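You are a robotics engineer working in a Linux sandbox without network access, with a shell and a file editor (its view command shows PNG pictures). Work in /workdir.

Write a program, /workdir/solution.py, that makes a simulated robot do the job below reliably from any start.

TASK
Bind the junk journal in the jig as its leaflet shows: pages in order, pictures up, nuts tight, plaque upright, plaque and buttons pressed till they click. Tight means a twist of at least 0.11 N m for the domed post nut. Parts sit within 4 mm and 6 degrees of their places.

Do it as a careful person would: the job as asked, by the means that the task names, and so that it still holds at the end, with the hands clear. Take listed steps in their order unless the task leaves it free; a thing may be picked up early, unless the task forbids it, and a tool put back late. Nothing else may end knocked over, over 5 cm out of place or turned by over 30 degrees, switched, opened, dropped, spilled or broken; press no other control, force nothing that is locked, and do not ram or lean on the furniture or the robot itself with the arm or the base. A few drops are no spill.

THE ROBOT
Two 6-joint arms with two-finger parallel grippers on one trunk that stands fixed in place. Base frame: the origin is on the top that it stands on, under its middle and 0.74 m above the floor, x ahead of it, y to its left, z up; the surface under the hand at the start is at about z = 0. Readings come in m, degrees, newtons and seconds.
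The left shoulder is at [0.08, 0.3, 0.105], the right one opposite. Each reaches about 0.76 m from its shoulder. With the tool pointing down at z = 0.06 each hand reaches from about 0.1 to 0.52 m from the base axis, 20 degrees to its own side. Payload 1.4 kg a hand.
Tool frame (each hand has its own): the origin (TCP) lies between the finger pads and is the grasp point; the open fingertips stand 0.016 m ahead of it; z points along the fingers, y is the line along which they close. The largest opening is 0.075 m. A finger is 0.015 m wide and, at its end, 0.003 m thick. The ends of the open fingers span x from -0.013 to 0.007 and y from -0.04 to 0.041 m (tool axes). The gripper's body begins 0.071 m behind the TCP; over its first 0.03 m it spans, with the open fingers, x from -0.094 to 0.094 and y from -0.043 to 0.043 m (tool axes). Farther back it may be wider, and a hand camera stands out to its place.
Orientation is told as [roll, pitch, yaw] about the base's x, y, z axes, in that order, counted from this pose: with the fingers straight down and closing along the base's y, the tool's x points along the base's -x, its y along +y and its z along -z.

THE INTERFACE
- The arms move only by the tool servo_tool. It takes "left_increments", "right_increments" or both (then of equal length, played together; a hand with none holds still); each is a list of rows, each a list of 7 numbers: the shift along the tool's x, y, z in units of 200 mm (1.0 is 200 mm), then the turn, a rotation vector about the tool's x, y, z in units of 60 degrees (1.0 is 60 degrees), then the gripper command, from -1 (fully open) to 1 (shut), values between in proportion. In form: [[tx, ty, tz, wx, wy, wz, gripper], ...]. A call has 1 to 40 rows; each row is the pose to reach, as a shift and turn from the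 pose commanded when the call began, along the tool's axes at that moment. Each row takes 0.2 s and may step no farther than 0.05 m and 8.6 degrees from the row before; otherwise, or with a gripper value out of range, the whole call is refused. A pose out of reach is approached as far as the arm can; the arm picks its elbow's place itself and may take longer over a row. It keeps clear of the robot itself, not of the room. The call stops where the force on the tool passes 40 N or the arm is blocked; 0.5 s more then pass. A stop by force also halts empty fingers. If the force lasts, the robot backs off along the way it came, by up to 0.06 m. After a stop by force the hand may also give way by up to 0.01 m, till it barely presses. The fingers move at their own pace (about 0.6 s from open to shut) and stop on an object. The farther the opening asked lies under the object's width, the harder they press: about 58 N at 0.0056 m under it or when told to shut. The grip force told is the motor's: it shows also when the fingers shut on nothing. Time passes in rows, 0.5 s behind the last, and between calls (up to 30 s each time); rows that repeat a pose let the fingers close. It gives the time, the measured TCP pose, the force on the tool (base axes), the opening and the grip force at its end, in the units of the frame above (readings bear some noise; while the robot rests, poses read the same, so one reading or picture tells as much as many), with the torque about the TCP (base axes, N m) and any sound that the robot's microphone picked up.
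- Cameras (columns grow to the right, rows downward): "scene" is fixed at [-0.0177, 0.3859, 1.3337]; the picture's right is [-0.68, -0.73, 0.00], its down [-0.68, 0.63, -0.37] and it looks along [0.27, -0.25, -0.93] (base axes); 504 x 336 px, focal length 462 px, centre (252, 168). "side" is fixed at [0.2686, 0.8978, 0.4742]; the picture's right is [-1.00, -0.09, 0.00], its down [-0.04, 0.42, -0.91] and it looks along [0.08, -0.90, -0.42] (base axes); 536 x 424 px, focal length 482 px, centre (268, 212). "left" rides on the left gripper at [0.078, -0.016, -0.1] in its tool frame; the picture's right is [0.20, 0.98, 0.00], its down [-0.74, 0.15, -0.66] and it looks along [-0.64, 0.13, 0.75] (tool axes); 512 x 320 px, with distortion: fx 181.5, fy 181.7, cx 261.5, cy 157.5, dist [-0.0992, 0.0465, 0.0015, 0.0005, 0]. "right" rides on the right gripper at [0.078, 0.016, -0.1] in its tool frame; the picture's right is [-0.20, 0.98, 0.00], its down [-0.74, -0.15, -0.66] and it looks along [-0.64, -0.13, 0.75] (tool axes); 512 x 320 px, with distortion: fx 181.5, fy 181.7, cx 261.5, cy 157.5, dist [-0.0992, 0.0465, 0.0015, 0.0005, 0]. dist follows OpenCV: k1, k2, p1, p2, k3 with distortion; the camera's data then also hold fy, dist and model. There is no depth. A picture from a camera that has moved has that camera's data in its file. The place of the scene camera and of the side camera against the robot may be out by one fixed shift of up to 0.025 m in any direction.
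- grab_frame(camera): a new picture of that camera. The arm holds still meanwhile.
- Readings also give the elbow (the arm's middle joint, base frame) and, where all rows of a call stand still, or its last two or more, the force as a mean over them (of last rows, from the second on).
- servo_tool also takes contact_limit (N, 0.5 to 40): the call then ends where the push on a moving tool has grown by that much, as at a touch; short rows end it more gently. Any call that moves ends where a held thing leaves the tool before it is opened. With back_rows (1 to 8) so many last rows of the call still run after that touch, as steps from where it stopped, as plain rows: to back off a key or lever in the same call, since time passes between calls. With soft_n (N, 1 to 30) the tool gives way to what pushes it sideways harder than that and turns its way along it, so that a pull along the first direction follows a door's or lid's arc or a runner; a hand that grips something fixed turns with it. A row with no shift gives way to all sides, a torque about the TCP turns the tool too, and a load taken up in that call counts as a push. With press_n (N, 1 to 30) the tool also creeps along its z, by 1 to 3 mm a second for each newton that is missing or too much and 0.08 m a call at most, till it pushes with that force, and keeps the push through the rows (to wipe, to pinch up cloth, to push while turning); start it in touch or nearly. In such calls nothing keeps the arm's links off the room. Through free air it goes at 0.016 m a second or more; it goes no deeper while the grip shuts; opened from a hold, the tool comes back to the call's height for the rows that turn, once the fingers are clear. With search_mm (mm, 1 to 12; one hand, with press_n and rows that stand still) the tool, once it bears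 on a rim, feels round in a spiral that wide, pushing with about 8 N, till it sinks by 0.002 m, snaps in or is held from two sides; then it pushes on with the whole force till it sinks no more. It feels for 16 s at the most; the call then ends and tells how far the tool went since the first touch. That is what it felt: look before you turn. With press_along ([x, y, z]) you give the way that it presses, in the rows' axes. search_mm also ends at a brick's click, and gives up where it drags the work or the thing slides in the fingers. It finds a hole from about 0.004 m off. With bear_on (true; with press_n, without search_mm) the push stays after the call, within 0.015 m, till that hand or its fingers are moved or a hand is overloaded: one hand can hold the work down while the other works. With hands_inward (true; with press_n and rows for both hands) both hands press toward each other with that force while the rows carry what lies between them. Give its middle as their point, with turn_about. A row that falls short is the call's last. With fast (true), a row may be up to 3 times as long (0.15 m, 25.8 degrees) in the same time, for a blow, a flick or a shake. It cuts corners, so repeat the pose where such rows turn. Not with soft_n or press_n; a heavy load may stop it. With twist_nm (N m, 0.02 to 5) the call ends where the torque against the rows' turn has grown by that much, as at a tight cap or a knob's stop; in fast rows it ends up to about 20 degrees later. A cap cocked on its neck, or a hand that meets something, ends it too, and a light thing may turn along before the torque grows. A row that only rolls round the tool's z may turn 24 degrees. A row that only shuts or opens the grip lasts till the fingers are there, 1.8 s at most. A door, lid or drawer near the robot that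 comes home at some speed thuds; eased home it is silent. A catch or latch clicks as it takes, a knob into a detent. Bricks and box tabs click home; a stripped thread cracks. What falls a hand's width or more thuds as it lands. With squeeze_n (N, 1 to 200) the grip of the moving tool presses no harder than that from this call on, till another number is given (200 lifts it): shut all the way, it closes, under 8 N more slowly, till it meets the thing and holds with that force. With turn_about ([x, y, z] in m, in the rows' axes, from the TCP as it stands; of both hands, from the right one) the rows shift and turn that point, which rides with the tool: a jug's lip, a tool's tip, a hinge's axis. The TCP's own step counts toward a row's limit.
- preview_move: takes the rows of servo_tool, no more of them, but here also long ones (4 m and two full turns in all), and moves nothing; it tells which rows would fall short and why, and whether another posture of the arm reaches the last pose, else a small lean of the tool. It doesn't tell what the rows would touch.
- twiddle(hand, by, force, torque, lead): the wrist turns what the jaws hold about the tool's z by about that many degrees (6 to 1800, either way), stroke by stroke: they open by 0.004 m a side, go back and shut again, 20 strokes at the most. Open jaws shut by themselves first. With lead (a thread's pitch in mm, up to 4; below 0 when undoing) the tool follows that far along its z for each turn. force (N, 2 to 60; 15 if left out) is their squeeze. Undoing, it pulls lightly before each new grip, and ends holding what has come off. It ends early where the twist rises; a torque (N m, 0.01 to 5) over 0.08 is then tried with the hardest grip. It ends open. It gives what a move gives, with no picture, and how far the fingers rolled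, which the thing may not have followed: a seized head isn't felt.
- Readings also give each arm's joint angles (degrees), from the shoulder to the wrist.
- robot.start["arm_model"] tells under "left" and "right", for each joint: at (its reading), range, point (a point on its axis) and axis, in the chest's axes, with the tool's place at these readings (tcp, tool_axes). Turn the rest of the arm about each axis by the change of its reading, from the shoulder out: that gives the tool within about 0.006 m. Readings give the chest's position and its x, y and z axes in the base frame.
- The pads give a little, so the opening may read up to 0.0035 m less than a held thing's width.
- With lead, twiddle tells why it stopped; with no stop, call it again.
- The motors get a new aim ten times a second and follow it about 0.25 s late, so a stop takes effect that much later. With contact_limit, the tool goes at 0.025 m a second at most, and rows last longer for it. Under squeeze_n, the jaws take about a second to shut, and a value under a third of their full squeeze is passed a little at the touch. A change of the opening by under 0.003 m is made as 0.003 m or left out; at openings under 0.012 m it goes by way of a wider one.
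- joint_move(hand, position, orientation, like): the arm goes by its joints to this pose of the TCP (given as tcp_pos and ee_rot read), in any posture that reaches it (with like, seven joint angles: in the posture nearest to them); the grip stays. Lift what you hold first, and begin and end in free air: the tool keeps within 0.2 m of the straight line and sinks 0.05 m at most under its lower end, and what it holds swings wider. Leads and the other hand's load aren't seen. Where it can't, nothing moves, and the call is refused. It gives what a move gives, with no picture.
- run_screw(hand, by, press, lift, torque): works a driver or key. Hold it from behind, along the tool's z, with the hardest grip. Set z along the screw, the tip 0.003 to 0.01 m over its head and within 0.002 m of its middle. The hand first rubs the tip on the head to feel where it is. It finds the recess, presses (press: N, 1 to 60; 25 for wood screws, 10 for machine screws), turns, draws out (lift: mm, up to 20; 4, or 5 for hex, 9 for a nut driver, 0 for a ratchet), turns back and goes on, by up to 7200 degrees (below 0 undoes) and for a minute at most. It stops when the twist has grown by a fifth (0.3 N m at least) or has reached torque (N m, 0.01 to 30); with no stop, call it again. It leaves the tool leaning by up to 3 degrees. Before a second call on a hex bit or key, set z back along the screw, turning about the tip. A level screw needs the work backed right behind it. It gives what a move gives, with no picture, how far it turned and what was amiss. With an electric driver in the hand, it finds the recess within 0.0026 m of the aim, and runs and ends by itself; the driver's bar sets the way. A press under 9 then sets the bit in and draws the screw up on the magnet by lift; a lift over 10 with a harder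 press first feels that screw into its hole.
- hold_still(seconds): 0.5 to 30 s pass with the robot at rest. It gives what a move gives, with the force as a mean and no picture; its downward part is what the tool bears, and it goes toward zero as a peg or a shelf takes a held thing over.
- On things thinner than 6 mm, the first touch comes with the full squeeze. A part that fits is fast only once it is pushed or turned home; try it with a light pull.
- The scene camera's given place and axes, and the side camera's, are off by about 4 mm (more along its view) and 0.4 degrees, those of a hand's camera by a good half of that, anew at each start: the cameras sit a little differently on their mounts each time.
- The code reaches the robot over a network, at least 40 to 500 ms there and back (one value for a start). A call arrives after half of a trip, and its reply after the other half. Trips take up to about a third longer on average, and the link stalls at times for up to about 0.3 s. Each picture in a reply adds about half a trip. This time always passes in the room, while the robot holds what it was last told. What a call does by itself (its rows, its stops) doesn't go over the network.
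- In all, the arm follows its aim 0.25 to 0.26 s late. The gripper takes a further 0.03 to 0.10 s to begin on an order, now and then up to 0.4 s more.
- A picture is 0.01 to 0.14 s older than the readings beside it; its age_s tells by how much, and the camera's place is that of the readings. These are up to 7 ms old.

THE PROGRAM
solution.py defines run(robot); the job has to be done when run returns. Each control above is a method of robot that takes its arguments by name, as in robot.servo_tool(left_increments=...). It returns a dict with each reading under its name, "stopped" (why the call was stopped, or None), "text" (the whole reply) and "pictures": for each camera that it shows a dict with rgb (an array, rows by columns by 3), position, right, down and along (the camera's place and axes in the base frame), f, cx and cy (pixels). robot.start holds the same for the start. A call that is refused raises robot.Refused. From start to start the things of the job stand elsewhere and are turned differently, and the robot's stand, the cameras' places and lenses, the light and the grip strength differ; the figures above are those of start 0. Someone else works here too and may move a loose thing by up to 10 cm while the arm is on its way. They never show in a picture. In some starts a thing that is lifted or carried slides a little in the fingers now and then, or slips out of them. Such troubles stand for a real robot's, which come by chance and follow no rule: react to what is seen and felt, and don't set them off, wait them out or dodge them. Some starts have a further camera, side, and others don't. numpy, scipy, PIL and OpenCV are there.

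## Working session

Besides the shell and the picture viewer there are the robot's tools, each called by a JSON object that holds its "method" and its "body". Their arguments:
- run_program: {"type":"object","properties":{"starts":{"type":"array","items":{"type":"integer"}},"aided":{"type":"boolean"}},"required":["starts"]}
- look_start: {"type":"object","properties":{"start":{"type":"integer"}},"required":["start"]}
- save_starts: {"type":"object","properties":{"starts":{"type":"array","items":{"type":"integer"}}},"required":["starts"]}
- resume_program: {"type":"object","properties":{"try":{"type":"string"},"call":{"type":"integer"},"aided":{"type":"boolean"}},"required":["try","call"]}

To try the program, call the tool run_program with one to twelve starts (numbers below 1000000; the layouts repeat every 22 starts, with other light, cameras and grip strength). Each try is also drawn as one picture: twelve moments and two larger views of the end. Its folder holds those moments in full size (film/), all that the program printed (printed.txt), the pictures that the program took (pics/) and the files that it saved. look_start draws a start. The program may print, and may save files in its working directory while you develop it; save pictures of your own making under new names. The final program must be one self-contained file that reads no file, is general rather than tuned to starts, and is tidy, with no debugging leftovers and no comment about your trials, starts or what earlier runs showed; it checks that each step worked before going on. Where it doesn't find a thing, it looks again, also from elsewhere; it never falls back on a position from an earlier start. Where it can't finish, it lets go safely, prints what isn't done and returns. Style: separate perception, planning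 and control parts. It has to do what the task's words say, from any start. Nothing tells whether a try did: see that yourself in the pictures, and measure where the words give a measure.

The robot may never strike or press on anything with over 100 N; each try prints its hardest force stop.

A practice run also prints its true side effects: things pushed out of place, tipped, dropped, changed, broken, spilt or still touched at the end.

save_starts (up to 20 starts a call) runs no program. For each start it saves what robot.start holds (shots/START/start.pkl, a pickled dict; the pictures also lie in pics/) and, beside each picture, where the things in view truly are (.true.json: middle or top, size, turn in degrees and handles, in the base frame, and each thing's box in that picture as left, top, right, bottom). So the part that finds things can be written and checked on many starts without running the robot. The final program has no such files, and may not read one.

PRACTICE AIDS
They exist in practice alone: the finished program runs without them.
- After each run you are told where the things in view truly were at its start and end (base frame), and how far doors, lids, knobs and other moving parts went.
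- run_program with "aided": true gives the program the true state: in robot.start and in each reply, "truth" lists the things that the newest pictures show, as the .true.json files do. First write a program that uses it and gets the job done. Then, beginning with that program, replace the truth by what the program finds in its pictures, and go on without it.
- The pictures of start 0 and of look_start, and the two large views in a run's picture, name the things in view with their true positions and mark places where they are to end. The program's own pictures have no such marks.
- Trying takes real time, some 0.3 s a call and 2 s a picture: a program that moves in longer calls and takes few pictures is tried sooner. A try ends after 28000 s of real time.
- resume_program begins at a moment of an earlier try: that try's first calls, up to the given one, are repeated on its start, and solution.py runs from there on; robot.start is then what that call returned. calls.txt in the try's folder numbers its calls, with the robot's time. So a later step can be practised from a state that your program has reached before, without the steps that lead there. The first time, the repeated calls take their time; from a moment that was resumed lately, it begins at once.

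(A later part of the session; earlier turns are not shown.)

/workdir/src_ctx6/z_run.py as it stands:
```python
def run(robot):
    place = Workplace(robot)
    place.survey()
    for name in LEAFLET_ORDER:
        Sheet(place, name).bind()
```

```bash
cd /workdir; cat src/f_control.py src/h_sheets.py src/z_run.py
```

```text
# =============================================================================
# Control
# =============================================================================

FRICTION_LEAD = np.array([0.2, 0.33, 0.45, 0.4, 0.42, 0.4])
PARKED = np.array([0.0, -20.0, 100.0, 65.0, 90.0, 0.0])
RESTS = np.array([[swing, *bend, 90.0, 0.0] for swing in range(-60, 61, 15)
                  for bend in (PARKED[1:4], (-45, 115, 75), (-35, 85, 80), (-60, 130, 50))])
JOINT_STIFFNESS = np.array([1.4, 1.4, 1.4, 0.175, 0.175, 0.175])
MOST_ROWS = 40


def persist(step, recover=lambda: None, times=4, troubles=(Trouble, ValueError)):
    """Does a step; after a trouble it recovers and does the step anew, up to that many times in all."""
    for _ in range(times - 1):
        try:
            return step()
        except troubles as trouble:
            print("again, because", trouble)
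            note("AGAIN", trouble, "" if isinstance(trouble, Trouble) else __import__("traceback").format_exc())  #DBG
            recover()
    return step()


class Lag:
    """Running estimate of how far (degrees) each joint stays behind its command, by sag and by friction."""

    def __init__(self):
        self.x, self.doubt = np.r_[np.zeros(6), FRICTION_LEAD], np.diag(np.repeat([0.15, 0.1], 6) ** 2)

    def at(self, heading):
        return self.x[:6] + self.x[6:] * heading

    def learn(self, error, heading, J, travelled):
        """One step of a Kalman filter; J is the arm's Jacobian, through which the scatter of its aim comes."""
        self.doubt += np.diag(np.repeat([0.08, 0.03], 6) ** 2) * min(travelled + 0.03, 1)
        scatter = np.linalg.solve(J, np.diag(np.repeat([0.0005, 0.002], 3)))
        H = np.c_[np.eye(6), np.diag(heading)]
        spread = H @ self.doubt @ H.T + scatter @ scatter.T + np.diag((0.08 + 0.4 * (1 - np.abs(heading))) ** 2)
        gain = self.doubt @ H.T @ np.linalg.inv(spread)
        self.x += gain @ np.clip(error, -2, 2)
        self.doubt -= gain @ H @ self.doubt


class Arm:
    """One arm. Its commands lead the wanted readings by what friction and sag hold back."""

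    def __init__(self, rig, hand):
        self.rig, self.hand, self.width, self.load = rig, hand, MAX_OPENING, NO_BALLS
        self.read(rig.robot.start)
        self.model = ArmModel(hand, inverse(forward(hand, self.q)) @ told_pose(rig.robot.start["pictures"][hand]))
        self.lag, self.empty_force = Lag(), 0.0
        self.lose_command()

    def read(self, reply):
        self.reply, self.q, self.opening = reply, joints_read(self.hand, reply), reply[self.hand + "_opening"]

    @property
    def tool(self):
        return self.model.tool(self.q)

    @property
    def carried(self):
        return np.vstack([hand_balls(self.hand, self.opening), self.load])

    def balls(self, with_load=True):
        return np.vstack(arm_balls(self.model, self.q, self.carried if with_load else hand_balls(self.hand, self.opening)))

    @property
    def holding(self):
        """Shut on even a thin card, the fingers press harder than when they are shut on nothing."""
        force = self.reply[self.hand + "_gripper_force"]
        return force > (4 if self.opening > 0.002 else self.empty_force + 7)

    def check_load(self):
        if len(self.load) and not self.holding:
            raise Trouble(f"the {self.hand} hand has lost what it held")

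    def feel_empty(self):
        self.grip(0.0)
        self.grip(0.0)
        self.empty_force = self.reply[self.hand + "_gripper_force"]

    def lose_command(self):
        """After a stop the commanded pose is known only roughly."""
        self.goal, self.heading, self.command, self.in_step = self.q, np.zeros(6), forward(self.hand, self.q), False

    def get_in_step(self):
        """Makes the pose as it reads the commanded one; for free air only."""
        if not self.in_step:
            self.lose_command()
            self.rig.call("joint_move", hand=self.hand, position=list(self.reply[self.hand + "_tcp_pos"]),
                          orientation=list(self.reply[self.hand + "_ee_rot"]))
            self.in_step = True

    def aim(self, q):
        self.heading = np.clip(self.heading + (q - self.goal) / 0.15, -1, 1)
        self.goal = q
        return forward(self.hand, q + self.lag.at(self.heading))

    def send(self, aims, **options):
        """Plays commanded poses and returns why the call stopped, if it did."""
        steps = [difference(self.command, T) for T in aims]
        rows = [[*(d[:3] / 0.2).tolist(), *(np.degrees(d[3:]) / 60).tolist(), 1 - 2 * self.width / MAX_OPENING] for d in steps]
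        self.command = aims[-1]
        reply = self.rig.call("servo_tool", **{self.hand + "_increments": rows}, **options)
        stopped = reply["stopped"] or ("out of reach" if "out of reach" in reply["text"] else None)
        if stopped:
            self.lose_command()
        return stopped

    def follow(self, postures, free=True, **options):
        """Goes through the postures, one a row, and learns from the error that is left in free air."""
        before, aims = self.q, [self.command]
        for q in postures:
            origin = aims[-1]
            d = difference(origin, self.aim(q))
            count = int(max(norm(d[:3]) / 0.048, np.degrees(norm(d[3:])) / 8.3)) + 1
            aims += [origin @ nudge(d * n / count) for n in range(1, count + 1)]
        for n in range(1, len(aims), MOST_ROWS):
            stopped = self.send(aims[n:n + MOST_ROWS], **options)
            if stopped:
                raise Stop(f"the {self.hand} arm was stopped: {stopped}")
        note("move", self.hand[0], len(postures), "q", self.q.round(0), "err", (self.goal - self.q).round(2), "hd", self.heading.round(1), "mm", (1e3 * (self.model.tool(self.goal) - self.tool)[:3, 3]).round(1), self.lag.x.round(2))  #DBG
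        if free and self.in_step and norm(self.shortfall) < 0.012:
            self.lag.learn(self.goal - self.q, self.heading, jacobian(self.hand, self.q), effort(before, self.q))

    @property
    def shortfall(self):
        """The way from where the tool is to where it was sent."""
        return (self.model.tool(self.goal) - self.tool)[:3, 3]

    def glide(self, *poses, step=0.008, free=True):
        """Moves the tool along straight lines through the poses."""
        postures = self.goal[None]
        for T in poses:
            postures = np.vstack([postures, straight_way(self.model, postures[-1], T, step)])
            if joint_room(postures[1:]).min() < min(0, joint_room(self.goal) - 0.5):
                raise Trouble(f"the {self.hand} arm can't go straight there")
        self.follow(postures[1:], free)

    def withdraw(self, distance, space=None):
        """Draws the hand back along its fingers as far as the joints allow, and the space if one is given."""
        postures = straight_way(self.model, self.goal, backed(self.tool, distance), 0.007)
        able = joint_room(postures) > 0
        if space:
            able &= space.clearance(postures) > min(space.clearance(self.q[None])[0] - 0.003, 0.008)
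        if able[0]:
            self.follow(postures[np.minimum.accumulate(able)], free=space is None)

    def grip(self, width):
        self.width = float(width)
        self.send([self.command] * 2)

    def push(self, rest, point, force):
        """From the posture `rest`, bears straight down on a point with about that force, by the joints' own springs."""
        torques = np.degrees(jacobian(self.hand, rest, point)[:3].T @ (-force * Z))
        pressed = np.clip(rest + torques / JOINT_STIFFNESS, JOINT_RANGE[:, 0] + 1.5, JOINT_RANGE[:, 1] - 1.5)
        self.follow(np.linspace(self.goal, pressed, 4)[1:], free=False)

    def twist(self, postures, torque):
        """Turns what is held through the postures; tells whether it bore that torque before their end."""
        try:
            self.follow(postures, free=False, twist_nm=torque)
        except Stop as stop:
            return "torque" in str(stop)
        return False

    def look(self, fine=False):
        """A picture from the hand; `fine` counts only the slender ends of the fingers as hiding things."""
        picture = self.rig.picture(self.hand)
        self.q = joints_for(self.hand, told_pose(picture) @ inverse(self.model.told_mount))
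        balls = self.rig.balls()
        if fine:
            balls = np.vstack([self.rig.arms[other(self.hand)].balls(), placed(self.tool, fine_hand_balls(self.hand, self.opening))])
        return View(picture, self.tool @ self.model.mount, balls)


class Rig:
    """The robot with both of its arms."""

    def __init__(self, robot):
        self.robot, self.sounds = robot, []
        self.arms = {hand: Arm(self, hand) for hand in HANDS}
        self.models = {hand: arm.model for hand, arm in self.arms.items()}

    def call(self, name, **arguments):
        try:
            reply = getattr(self.robot, name)(**arguments)
        except self.robot.Refused as refusal:
            for arm in self.arms.values():
                arm.lose_command()
            raise Trouble(f"{name} was refused: {refusal}") from refusal
        for arm in self.arms.values():
            arm.read(reply)
        self.sounds += [line for line in reply["text"].splitlines() if line.startswith("heard")]
        return reply

    def heard(self, *sounds):
        return any(sound in line for line in self.sounds for sound in sounds)

    def picture(self, camera):
        return self.robot.grab_frame(camera=camera)["pictures"][camera]

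    def balls(self):
        return np.vstack([arm.balls(with_load=False) for arm in self.arms.values()])

    def scene(self, picture=None):
        picture = picture or self.picture("scene")
        return View(picture, told_pose(picture), self.balls())

    def space(self, arm, boxes):
        return Space(arm.model, arm.carried, boxes, self.arms[other(arm.hand)].balls())

    def travel(self, arm, q, boxes, make_way=True):
        """Takes an arm to a posture round all obstacles; if allowed, the other arm goes out of the way."""
        def go():
            arm.get_in_step()
            if make_way:
                self.make_way(arm, q[None], boxes)
            try:
                way = self.space(arm, boxes).route(arm.goal, q)
            except Trouble:
                if not make_way:
                    raise
                self.make_way(arm, np.linspace(arm.goal, q, 6), boxes, 0.12)
                way = self.space(arm, boxes).route(arm.goal, q)
            arm.follow(self.space(arm, boxes).paced(way))

        if not joint_room(q) > 0:
            raise Trouble(f"the place is out of the {arm.hand} arm's reach")
        persist(go, arm.check_load, 3, Stop)

    def make_way(self, arm, postures, boxes, gap=0.055):
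        """Puts the other arm to rest elsewhere if it is nearer than `gap` to this arm in one of the postures."""
        idle = self.arms[other(arm.hand)]
        swept = np.concatenate(arm_balls(arm.model, postures, arm.carried), -2).reshape(-1, 4)
        if ball_gap(idle.balls(), swept) < gap:
            room = np.minimum(Space(idle.model, idle.carried, [], swept).gaps(RESTS)[:, -1], gap + 0.05)
            clearance = np.minimum(self.space(idle, boxes).clearance(RESTS), 0.04)
            self.travel(idle, RESTS[np.argmax(room + 5 * clearance - 0.02 * effort(RESTS, PARKED))], boxes, False)
# =============================================================================
# The job: pages and cover
# =============================================================================


class Watch:
    """A hand that stands still over the jig, its camera's pose fixed by the jig itself."""

    def __init__(self, place, arm):
        view = arm.look()
        fit = locate_jig(view, place.bench)
        show(fit, "jig")  #DBG
        if fit.match > GOOD_MATCH - 0.08:
            place.learn(arm, view, fit)
        self.arm, self.drift = arm, view.T @ inverse(arm.tool @ arm.model.mount)

    def look(self):
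        view = self.arm.look()
        view.T = self.drift @ view.T
        return view


class Sheet:
    """Brings one sheet from the rack onto the posts."""

    def __init__(self, place, name):
        self.place, self.bench, self.arms, self.name = place, place.bench, place.arms, name
        self.slot = min(slot for slot in self.bench.leans if SLOTS[slot] == name)
        self.hold = self.wanted = self.tilt = self.layer = self.watch = self.push = None
        self.picks, self.lays = [], 0

    @property
    def holder(self):
        return self.arms[self.hold.hand]

    def taken(self, hold):
        self.hold = hold
        self.holder.load = sheet_balls(self.name, inverse(hold.T))

    def let_go(self, width):
        self.holder.grip(width)
        self.holder.load, self.hold = NO_BALLS, None

    def bind(self):
        persist(self.pick, self.leave_in_rack, 5)
        persist(self.lay, self.lift_clear, 5)
        persist(self.push_down, lambda: self.place.back_off(self.layer), 3)
        self.bench.laid.append(self.name)

    def leave_in_rack(self):
        """After a pick that failed: lets the sheet be, and looks anew where the rack is."""
        if self.slot in self.bench.leans:
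            if self.hold:
                self.let_go(SHEET_OPENING)
            for arm in (self.arms[hold.hand] for hold in self.picks[-1:]):
                arm.grip(SHEET_OPENING)
                self.place.back_off(arm)
                self.place.travel(arm, PARKED, open_rack=True)
            self.place.find_rack()

    def lift_clear(self):
        """After a pass or a lay that failed: parts the hands, and lifts the sheet off the posts."""
        if self.hold is None:
            return
        holder, free = self.holder, self.arms[other(self.hold.hand)]
        free.grip(0.02)
        self.place.back_off(free)
        holder.check_load()
        if holder.tool[2, 3] < POST_TOP + 0.025:
            holder.glide(shifted(holder.tool, 0.025 * Z), free=False)

    def pick(self):
        bench = self.bench
        if self.hold:
            return
        (hold, way_out), (self.wanted, self.tilt) = plan_sheet(self.place.rig.models, bench, self.slot, self.picks)
        self.picks.append(hold)
        arm = self.arms[hold.hand]
        ready = backed(bench.sheet_in(self.slot) @ hold.T)
        arm.grip(SHEET_OPENING)
        self.place.make_way(arm, [ready, *(bench.rack @ upright_in(self.slot) @ T @ hold.T for T in (pose(), way_out))])
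        self.place.travel(arm, arm.model.joints(ready), open_rack=True)
        view = arm.look()
        rack = locate_rack(view, bench)
        show(rack, "rack")  #DBG
        fit = locate_in_rack(view, bench, rack.T, self.slot)
        show(fit, "slot", self.slot)  #DBG
        if min(rack.match, fit.match + 0.05) < GOOD_MATCH:
            raise Trouble(f"the {self.name} sheet isn't where it was")
        bench.rack, sheet = level(rack.T), fit.T
        arm.glide(backed(sheet @ hold.T, 0.03))
        arm.glide(sheet @ hold.T, step=0.005)
        arm.grip(0)
        if not arm.holding or arm.opening > sheet_size(self.name)[2] + 0.002:
            raise Trouble(f"the fingers missed the {self.name} sheet")
        self.taken(Hold(arm.hand, clamped(inverse(sheet) @ arm.tool)))
        upright = rack.T @ upright_in(self.slot)
        self.draw_out(upright)
        del bench.leans[self.slot]
        arm.glide(upright @ way_out @ self.hold.T, step=0.012)
        show_view(arm.look(), "out")  #DBG

    def draw_out(self, upright):
        """Lifts the sheet from its slot, rocking it where it rubs, and never pulling hard enough to lift the rack."""
        arm = self.holder
        arm.glide(upright @ pose(0.002 * X) @ self.hold.T, step=0.004, free=False)
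        rocks = 0
        while rocks < 8:
            risen = (inverse(upright) @ arm.tool @ inverse(self.hold.T))[0, 3]
            note("risen", risen, "rocks", rocks)  #DBG
            if risen > SLOT_LIFT - 0.004:
                return
            lifted = upright @ pose((risen + 0.012) * X)
            twists = [1.5 + rocks / 3, -1.5 - rocks / 3, 0] if rocks else [0]
            arm.glide(*(lifted @ pose(R=turn(X, twist)) @ self.hold.T for twist in twists), step=0.003, free=False)
            rocks = rocks + 1 if norm(arm.shortfall) > 0.006 else 0
        raise Trouble(f"the {self.name} sheet sticks in its slot")

    def locate(self, view, slip, doubt):
        """Finds the held sheet in a picture, also if it has slid in the fingers."""
        guess, pinch = self.holder.tool @ inverse(clamped(self.hold.T)), self.hold.T[:3, 3]
        fit = locate_held(view, self.name, guess, pinch, slip, doubt)
        if fit.match < GOOD_MATCH + 0.1:
            fit = max(fit, locate_held(view, self.name, guess, pinch, 0.01, doubt), key=lambda fit: fit.match)
        show(fit, "held_" + self.name)  #DBG
        if fit.match < GOOD_MATCH - 0.05:
            raise Trouble(f"the {self.name} sheet isn't seen in the {self.hold.hand} hand")
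        return fit.T

    def pass_on(self, holds):
        giver, taker = self.holder, self.arms[other(self.hold.hand)]
        near = {hand: arm.q for hand, arm in self.arms.items()}
        sheet, hold = plan_pass(self.place.rig.models, self.bench, self.name, self.hold, holds, near)
        self.place.travel(giver, giver.model.joints(sheet @ self.hold.T))
        taker.grip(0.02)
        sheet = giver.tool @ inverse(self.hold.T)
        ready = taker.model.joints(backed(sheet @ hold.T))
        eye = unit((taker.model.tool(ready) @ taker.model.mount - sheet)[:3, 3])
        points = apply(sheet, [0 * Z, *sheet_corners(self.name)])
        sights = [Sight(points, eye + 1.5 * side * sheet[:3, 2], 25, (0.15, 0.22)) for side in (-1, 1)]
        sheet = self.locate(self.place.look_from(taker, sights, ready), 0.004, 0.002)
        self.taken(Hold(giver.hand, clamped(inverse(sheet) @ giver.tool)))
        self.place.travel(taker, taker.model.joints(backed(sheet @ hold.T)), make_way=False)
        taker.glide(sheet @ hold.T, step=0.006)
        taker.grip(0)
        if not taker.holding:
            raise Trouble(f"the {taker.hand} hand missed the {self.name} sheet")
        self.let_go(0.02)
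        self.taken(Hold(taker.hand, clamped(inverse(sheet) @ taker.tool)))
        giver.withdraw(0.045)

    def over(self, height, tilt, aside=(0, 0)):
        """The tool's pose that has the holes on the posts' lines at that height."""
        return shifted(over_posts(self.bench, self.name, height, tilt), (*aside, 0)) @ self.hold.T

    def suits(self):
        """Whether the sheet is held about as the lay needs it."""
        shift, degrees = apart(self.hold.T, self.wanted.T)
        return self.hold.hand == self.wanted.hand and shift < 0.009 and degrees < 8

    def lay(self):
        if self.hold is None:
            return
        self.lays += 1
        for passes in range(5):
            if self.suits() and (passes or self.lays % 2):
                break
            self.pass_on(next_holds(self.name, self.hold, self.wanted))
        self.layer, tilt = self.holder, self.tilt
        self.push = plan_push(self.layer.model, self.bench, self.over(POST_TOP + 0.005, tilt))
        self.watch = self.take_up_watch(tilt, self.push)
        self.thread(self.watch, tilt)
        self.let_go(0.01 + sheet_size(self.name)[2])
        self.layer.withdraw(0.032)
        self.layer.glide(shifted(self.layer.tool, 0.025 * Z))

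    def take_up_watch(self, tilt, push):
        """Puts the free hand's camera over the posts, and then the sheet under it."""
        place, bench, layer, watcher = self.place, self.bench, self.holder, self.arms[other(self.hold.hand)]
        high, hover = POST_TOP + 0.03, POST_TOP + 0.005
        postures = layer.model.joints(np.array([self.over(high, tilt), self.over(hover, tilt), push[0]]))
        if not joint_room(postures).min() > 0:
            raise Trouble(f"the {self.name} sheet can't be brought over the posts in this hold")
        place.travel(layer, waiting_posture(Space(layer.model, layer.carried, obstacles(bench)), bench, postures[0]))
        there = np.vstack([layer.balls()]
                          + [np.vstack(arm_balls(layer.model, q, hand_balls(layer.hand, 0.02))) for q in postures])
        points = apply(over_posts(bench, self.name, hover, tilt), [0.013 * Y, *POSTS, *POSTS, *sheet_corners(self.name)])
        sight = Sight(np.vstack([points, jig_points(bench)]), Z + 0.15 * Y, 12, (0.14, 0.22))
        space = Space(watcher.model, hand_balls(watcher.hand, 0), obstacles(bench, jig_top=high + 0.005), there)
        watcher.grip(0.0)
        place.travel(watcher, best_viewpoint(space, watcher.q, [sight]))
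        watch = Watch(place, watcher)
        place.travel(layer, postures[0], make_way=False, jig_top=stack_top(bench.laid))
        return watch

    def holes(self, watch, slip=0.0015):
        """Where the held sheet's holes are, from the posts' feet."""
        sheet = self.locate(watch.look(), slip, 0.0012)
        self.taken(Hold(self.hold.hand, inverse(sheet) @ self.holder.tool))
        holes = apply(inverse(self.bench.jig) @ sheet, sheet_holes(self.name) - sheet_size(self.name)[2] / 2 * Z) - POSTS
        note("holes", (holes.ravel() * 1e3).round(1))  #DBG
        return holes

    def thread(self, watch, tilt):
        """Lowers the sheet onto the posts, and stirs it round on their tips till both are through."""
        layer, hover, low = self.holder, POST_TOP + 0.004 + stagger(tilt), release_height(self.bench, tilt)
        self.holes(watch, 0.004)
        for _ in range(4):
            for _ in range(5):
                layer.glide(self.over(hover + 0.008, tilt), step=0.005)
                layer.glide(self.over(hover, tilt), step=0.002)
                if np.linalg.norm(self.holes(watch)[:, :2], axis=1).max() < 0.0011:
                    break
            for radius in (0, 0.0012, 0.002, 0.003):
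                circle = [radius * turn(Z, angle)[:2, 1] for angle in range(0, 405, 45) if radius]
                layer.glide(*(self.over(low, tilt, aside) for aside in (*circle, (0, 0))), step=0.0015, free=False)
                holes = self.holes(watch)
                if holes[:, 2].max() < POST_TOP - 0.0025 and np.linalg.norm(holes[:, :2], axis=1).max() < 0.002:
                    return
        raise Trouble(f"the {self.name} sheet doesn't go onto the posts")

    def push_down(self):
        """Pushes the sheet down the posts with shut fingers, and checks by touch and by sight that it lies there."""
        arm, (above, down) = self.layer, self.push
        arm.grip(0.0)
        self.place.travel(arm, arm.model.joints(above), make_way=False, jig_top=POST_TOP)
        arm.glide(down, step=0.005, free=False)
        note("push short", (arm.shortfall * 1e3).round(1))  #DBG
        short = -arm.shortfall[2]
        arm.glide(above)
        flat = over_posts(self.bench, self.name, stack_top(self.bench.laid), (0, 0))
        fit = Fit([self.watch.look()], sheet_shape(self.name), flat, freedoms((0.001, 0.001, 0.001), (0.5, 0.5, 0.7))).search(500)
        show(fit, "laid", self.name, (apply(inverse(self.bench.jig) @ fit.T, sheet_holes(self.name)) - POSTS).ravel() * 1000)  #DBG
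        if short > 0.009 or fit.match < 0.1:
            raise Trouble(f"the {self.name} sheet doesn't lie flat on the stack")
def run(robot):
    place = Workplace(robot)
    to_do = [f"{name} sheet" for name in LEAFLET_ORDER] + [kind for kind, _ in PART_ORDER]
    try:
        place.survey()
        for name in LEAFLET_ORDER:
            DEV["checkpoint"](place, f"s{len(place.bench.laid)}")  #DBG
            Sheet(place, name).bind()
            del to_do[0]
        DEV["checkpoint"](place, "s11")  #DBG
        lookout = Lookout(place)
        lookout.find_tray()
        for kind, spot in PART_ORDER:
            DEV["checkpoint"](lookout, f"p{len(place.bench.mounted)}")  #DBG
            Piece(place, lookout, kind, spot).mount()
            del to_do[0]
        print("The journal is bound.")
    except (Trouble, ValueError) as trouble:
        note("GAVE UP", __import__("traceback").format_exc())  #DBG
        print(f"Not done: {', '.join(to_do)}; {trouble}.")
    if place.bench:
        place.clear()
```

```bash
cd /workdir; cat src/i_parts.py
```

```text
# =============================================================================
# The job: strip, washers, nuts, plaque and buttons
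# =============================================================================


class Lookout:
    """Finds the small parts, also when they have been moved or dropped."""

    def __init__(self, place):
        self.place, self.bench, self.looks, self.searched = place, place.bench, 0, False

    def look(self, sight):
        def look():
            self.looks += 1
            postures = {hand: arm.q for hand, arm in self.place.arms.items()}
            hand, q = best_lookout(self.place.rig.models, self.bench, postures, sight, self.looks)
            arm = self.place.arms[hand]
            if arm.width > 0:
                arm.grip(0.0)
            self.place.travel(arm, q)
            return arm.look()

        return persist(look, times=3)

    def find_tray(self):
        points = apply(self.bench.jig, [0.2 * Y, *itertools.product((-0.18, 0, 0.18), (0.1, 0.31), (0,))])
        for _ in range(4):
            view = self.look(Sight(points, Z, 20, (0.27, 0.35)))
            fit = find_tray(view, self.bench)
            show(fit, "tray")  #DBG
            if fit is not None and fit.match > GOOD_MATCH:
                self.bench.tray = level(fit.T)
                self.bench.take_in(view)
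                for part in self.bench.tray_parts():
                    self.bench.expect(part)
                return
        raise Trouble("the tray was not found")

    def search(self, kind):
        """Looks over all the table round the jig, for the sake of a part of that kind."""
        if kind in ("strip", "washer"):
            self.find_tray()
        self.searched, unseen = True, table_points(self.bench)
        enough = 0.015 * len(unseen)
        for _ in range(9):
            if len(unseen) < enough:
                break
            patch = next_patch(self.bench, unseen)
            view = self.look(Sight(patch, Z, 20, (0.25, 0.32)))
            self.bench.take_in(view)
            if kind == "strip":
                self.bench.hints += spot_strip(view, self.bench, patch[0])
            show_view(view, "survey", len(unseen))  #DBG
            seen = np.all([view_quality(view, self.bench, unseen + 0.007 * d) > 0.4 for d in (X, Y, -X, -Y)], 0)
            unseen = unseen[~seen & (np.linalg.norm(unseen - patch[0], axis=1) > 0.02)]
        note("hints", [(h.look, round(float(h.strength), 1), (h.T - self.bench.jig)[:2, 3].round(3).tolist()) for h in self.bench.hints])  #DBG

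    def inspect(self, kind, hint):
        """Looks closely at a hint, from a little away from the jig, and returns the part if it is one of that kind."""
        point = hint.T[:3, 3]
        away = unit((point - self.bench.jig[:3, 3]) * [1, 1, 0] + 1e-6)
        view = self.look(Sight(point + 0.025 * np.array([0 * X, X, Y, -X, -Y]), Z + 0.1 * away, 12, (0.15, 0.22)))
        if kind != "strip":
            self.bench.forget(hint.look, point)
        self.bench.take_in(view)
        near = [new for new in self.bench.hints if new.look == hint.look and norm((new.T - hint.T)[:2, 3]) < 0.013]
        return identify(view, self.bench, kind, max(near, key=lambda new: new.strength, default=hint).T)

    def find(self, kind):
        """The part of that kind to take next."""
        if kind == "nut" and not self.searched:
            self.search(kind)
        for again in (True, True, False):
            tried = []
            while len(tried) < 5:
                hints = [hint for hint in self.bench.hints if hint.look == LOOKS[kind]
                         and all(norm((hint.T - old.T)[:2, 3]) > 0.013 for old in tried)]
                if not hints:
                    break
                tried.append(max(hints, key=lambda hint: hint.strength))
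                part = self.inspect(kind, tried[-1])
                if part is not None:
                    return part
            if again:
                self.search(kind)
        raise Trouble(f"no {kind} was found")


class Piece:
    """Brings one small part home on the journal."""

    def __init__(self, place, lookout, kind, spot):
        self.place, self.lookout, self.bench, self.models = place, lookout, place.bench, place.rig.models
        self.kind, self.spot, self.seat = kind, spot, seat_of(place.bench, kind, spot)
        self.arm = self.hold = self.width = self.part = None
        self.failed, self.grasp = [], None

    def mount(self):
        seat = persist(self.bring, self.recover, 5)
        if self.kind == "nut":
            self.screw_down(seat)
        self.let_go(0.008)
        self.bench.mounted.append(Part(self.kind, self.seat))
        persist(lambda: self.arm.withdraw(APPROACH), self.arm.get_in_step, 2)
        show(refit_part(self.arm.look(fine=True), self.bench.without_last(), Part(self.kind, self.seat), 0.0015, 0.001, 0, 2), "home_" + self.kind)  #DBG

    def bring(self):
        """Takes the part, setting it down for a better hold where that is needed, and puts it on its pin."""
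        for _ in range(4):
            self.grasp = None
            self.part = self.lookout.find(self.kind)
            self.grasp = plan_grasp(self.models, self.bench, self.part, self.seat, self.failed)
            self.pick(self.part, self.grasp)
            if self.grasp.final:
                return self.fit_on()
            self.set_down()
        raise Trouble(f"no good hold on the {self.kind} was found")

    def recover(self):
        """After a trouble: leaves the part on the table, and takes the hand away."""
        if self.grasp is None:
            return
        self.failed.append(self.grasp.hold)
        if self.hold is not None and self.arm.holding:
            self.arm.glide(shifted(self.arm.tool, 0.02 * Z), free=False)
            self.set_down()
        else:
            self.let_go()
            self.place.back_off(self.arm)

    def taken(self, hold):
        self.hold, self.arm.load = hold, part_balls(self.kind, inverse(hold))

    def let_go(self, room=FINGER_ROOM):
        self.arm.grip(self.width + room)
        self.hold, self.arm.load = None, NO_BALLS

    def pick(self, part, grasp):
        self.arm, self.width, hold = self.place.arms[grasp.hold.hand], grasp.width, grasp.hold.T
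        arm, bench = self.arm, self.bench
        note("grasp", self.kind, arm.hand, grasp.final, "tip", apply(hold, FINGER_REACH * Z) * 1e3, "tool z", (part.T @ hold)[:3, 2].round(2))  #DBG
        arm.grip(grasp.width + FINGER_ROOM)
        self.place.make_way(arm, [backed(part.T @ hold, APPROACH), part.T @ hold])
        self.place.travel(arm, arm.model.joints(backed(part.T @ hold, APPROACH)))
        view = arm.look(fine=True)
        if view_quality(view, bench, part_middle(part) + 0.007 * np.array([X, Y, -X, -Y])).min() > 0:
            fit = refit_part(view, bench, part, 0.0025, 0.0003, 0, 2)
            show(fit, "ready_" + self.kind)  #DBG
            if fit.match < PART_MATCH:
                raise Trouble(f"the {self.kind} isn't where it was")
            part = Part(self.kind, fit.T)
        arm.glide(backed(part.T @ hold, 0.02))
        arm.glide(part.T @ hold, step=0.004, free=False)
        part = Part(self.kind, shifted(part.T, self.touch_down(part.T @ hold) * Z))
        show_view(arm.look(), "at_" + self.kind, (arm.tool - part.T @ hold)[:3, 3] * 1e3)  #DBG
        held = inverse(arm.tool) @ part.T
        arm.grip(0.0)
        note("gripped", arm.opening, arm.reply[arm.hand + "_gripper_force"])  #DBG
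        if not arm.holding or abs(arm.opening + 0.001 - grasp.width) > 0.004:
            raise Trouble(f"the fingers missed the {self.kind}")
        held[1, 3] = inverse(hold)[1, 3]
        self.taken(inverse(held))
        bench.forget(LOOKS[self.kind], part_middle(part))
        arm.glide(backed(arm.tool, 0.012), step=0.004, free=False)
        arm.withdraw(APPROACH - 0.012)

    def touch_down(self, tool):
        """Feels with the fingertips for the ground just under them, and returns how much higher it is than thought."""
        arm = self.arm
        tips = placed(tool, fine_hand_balls(arm.hand, arm.width))
        gap = (tips[:, 2] - tips[:, 3] - self.bench.ground(tips[:, :3])).min()
        if gap > 0.004:
            return 0.0
        for beyond in (0.0035, 0.006):
            arm.glide(shifted(tool, -(gap + beyond) * Z), step=0.003, free=False)
            if arm.shortfall[2] < -0.002:
                break
        rise = float(np.clip((arm.tool - tool)[2, 3] + gap, -0.004, 0.003))
        note("touch", "gap", gap * 1e3, "rise", rise * 1e3, "short", arm.shortfall * 1e3)  #DBG
        arm.glide(shifted(tool, rise * Z), step=0.003, free=False)
        return rise

    def set_down(self):
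        arm = self.arm
        T = plan_set_down(self.models, self.bench, self.part, Grasp(Hold(arm.hand, self.hold), self.width, False), self.seat)
        tool = T @ self.hold
        self.place.make_way(arm, [backed(tool, APPROACH), tool])
        self.place.travel(arm, arm.model.joints(backed(tool, APPROACH)))
        arm.glide(backed(tool, 0.015))
        arm.glide(shifted(tool, -0.002 * Z), step=0.004, free=False)
        show_view(arm.look(), "down_" + self.kind, arm.shortfall * 1e3)  #DBG
        self.let_go()
        self.bench.expect(Part(self.kind, T))
        arm.withdraw(APPROACH)

    def fit_on(self):
        """Puts the held part on its pin, presses it home if it is one that snaps, and returns its seat as it is turned."""
        arm = self.arm
        seat = best_seat(arm.model, self.bench, self.kind, self.seat, self.hold, self.width)[0]
        snaps = self.kind in ("button", "plaque")
        on_top = shifted(seat, (STUD_HEIGHT if snaps else POST_TOP - seat[2, 3]) * Z)
        self.place.make_way(arm, [shifted(on_top, HOVER * Z) @ self.hold, seat @ self.hold])
        self.place.travel(arm, arm.model.joints(shifted(on_top, HOVER * Z) @ self.hold))
        for side in (1, -1, 1):
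            self.sight()
            self.place.rig.sounds.clear()
            if self.thread(on_top, side) and (not snaps or self.snap()):
                return seat
            arm.glide(shifted(arm.tool, 0.008 * Z), shifted(on_top, HOVER * Z) @ self.hold, step=0.005, free=False)
            arm.get_in_step()
        raise Trouble(f"the {self.kind} doesn't go on")

    def sight(self):
        """Looks past the held part at the jig, and corrects both the arm's model and the hold."""
        arm, bench = self.arm, self.bench
        arm.check_load()
        view = arm.look(fine=True)
        carried = inverse(view.T) @ arm.tool
        fit = locate_jig(view, bench, around=[(arm.tool @ inverse(self.hold), part_shape(self.kind))])
        show(fit, "jig")  #DBG
        if fit.match > GOOD_MATCH - 0.08:
            self.place.learn(arm, view, fit)
        tool = view.T @ carried
        fits = [locate_in_hand(view, bench, Part(self.kind, tool @ inverse(self.hold)), tool, slip) for slip in (0.0015, 0.005)]
        held = fits[fits[1].match > fits[0].match + 0.07]
        show(held, "held_" + self.kind, "tilt", tilt_of(held.T), [round(f.match, 2) for f in fits])  #DBG
        if held.match > PART_MATCH:
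            self.taken(inverse(held.T) @ arm.tool)

    def land(self, T, depth, stir=()):
        """Lifts the part a little, takes it over the pose T and sends it that far below; returns its shift from T."""
        arm, below = self.arm, shifted(T, -depth * Z)
        here = arm.tool @ inverse(self.hold)
        lifted, above = shifted(here, max(T[2, 3] + 0.0035 - here[2, 3], 0) * Z), shifted(T, 0.0035 * Z)
        poses = [lifted, lifted, above, above, below, *(below @ motion for motion in stir)]
        arm.glide(*(each @ self.hold for each in poses), step=0.003, free=False)
        return (arm.tool @ inverse(self.hold) - T)[:3, 3]

    def thread(self, on_top, side):
        """Feels for the pin's top with the part held aside, then pecks about till the part sinks below that height."""
        depth, least = SINKING[self.kind]
        aside = 0.004 * side * unit((on_top @ self.hold)[:3, 1] * [1, 1, 0])
        rim = self.land(shifted(on_top, aside), 0.008)[2]
        note("rim", rim * 1e3, self.arm.reply[self.arm.hand + "_wrist_force"])  #DBG
        on_top, missed = shifted(on_top, rim * Z), []
        while len(missed) < 9:
            aim = next_peck(missed)
            stir = stirring(0.002, 1.2 * (self.kind == "strip")) if missed and self.kind in ("strip", "washer", "nut") else ()
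            landed = aim + self.land(shifted(on_top, aim), depth, stir)
            note("peck", (aim * 1e3).round(1), (landed * 1e3).round(1), self.arm.reply[self.arm.hand + "_wrist_force"])  #DBG
            if landed[2] < -least or self.place.rig.heard("snap", "click"):
                return True
            missed.append(landed)
        return False

    def snap(self):
        """Presses harder and harder till the part is heard to snap in."""
        arm, rig = self.arm, self.place.rig
        rest, point = arm.q, apply(arm.tool, inverse(self.hold)[:3, 3])
        for force in (12, 19, 26, 32, 38):
            if not rig.heard("snap", "click"):
                with suppress(Stop):
                    arm.push(rest, point, force)
                note("pushed", force, ((arm.tool - arm.model.tool(rest))[:3, 3] * 1e3).round(1), arm.reply[arm.hand + "_wrist_force"], arm.reply[arm.hand + "_wrist_torque"], rig.sounds)  #DBG
        arm.follow(np.linspace(arm.goal, rest, 3)[1:], free=False)
        return rig.heard("snap", "click")

    def screw_down(self, seat):
        """Turns the nut stroke by stroke till two strokes running end on the twist that it takes."""
        arm = self.arm
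        angles = stroke_angles(arm.model, self.bench, seat, self.hold, self.width)
        start, turned, tight = (arm.tool @ inverse(self.hold))[2, 3] - seat[2, 3] - 0.0005, 0, 0

        def way(angles):
            height = start - min(THREAD_LEAD * turned / 360, 0.003)
            return arm.model.joints(shifted(seat @ pose(R=turns(2, angles)), height * Z) @ self.hold)

        def angle():
            return angles[np.argmin(effort(way(angles), arm.q))]

        while turned < 4000:
            if turned:
                arm.grip(self.width + 0.008)
                arm.get_in_step()
                with suppress(Stop):
                    arm.follow(way(np.arange(angle(), min(angle() + 48 if tight else 360, angles[0]) + 1, STROKE_STEP)), free=False)
                arm.grip(0.0)
                if not arm.holding:
                    raise Trouble("the nut has come off its post")
            first = angle()
            stroke = np.arange(first, angles[-1] - 1, -3)[:16] if tight else angles[angles <= first]
            tight = tight + 1 if arm.twist(way(stroke), TIGHT) else 0
            turned += max(first - angle(), STROKE_STEP)
            note("stroke", turned, tight, angles[[0, -1]], ((arm.tool @ inverse(self.hold) - seat)[:3, 3] * 1e3).round(1), arm.reply[arm.hand + "_wrist_torque"])  #DBG
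            if tight == 2:
                return
        raise Trouble("the nut doesn't get tight")
```

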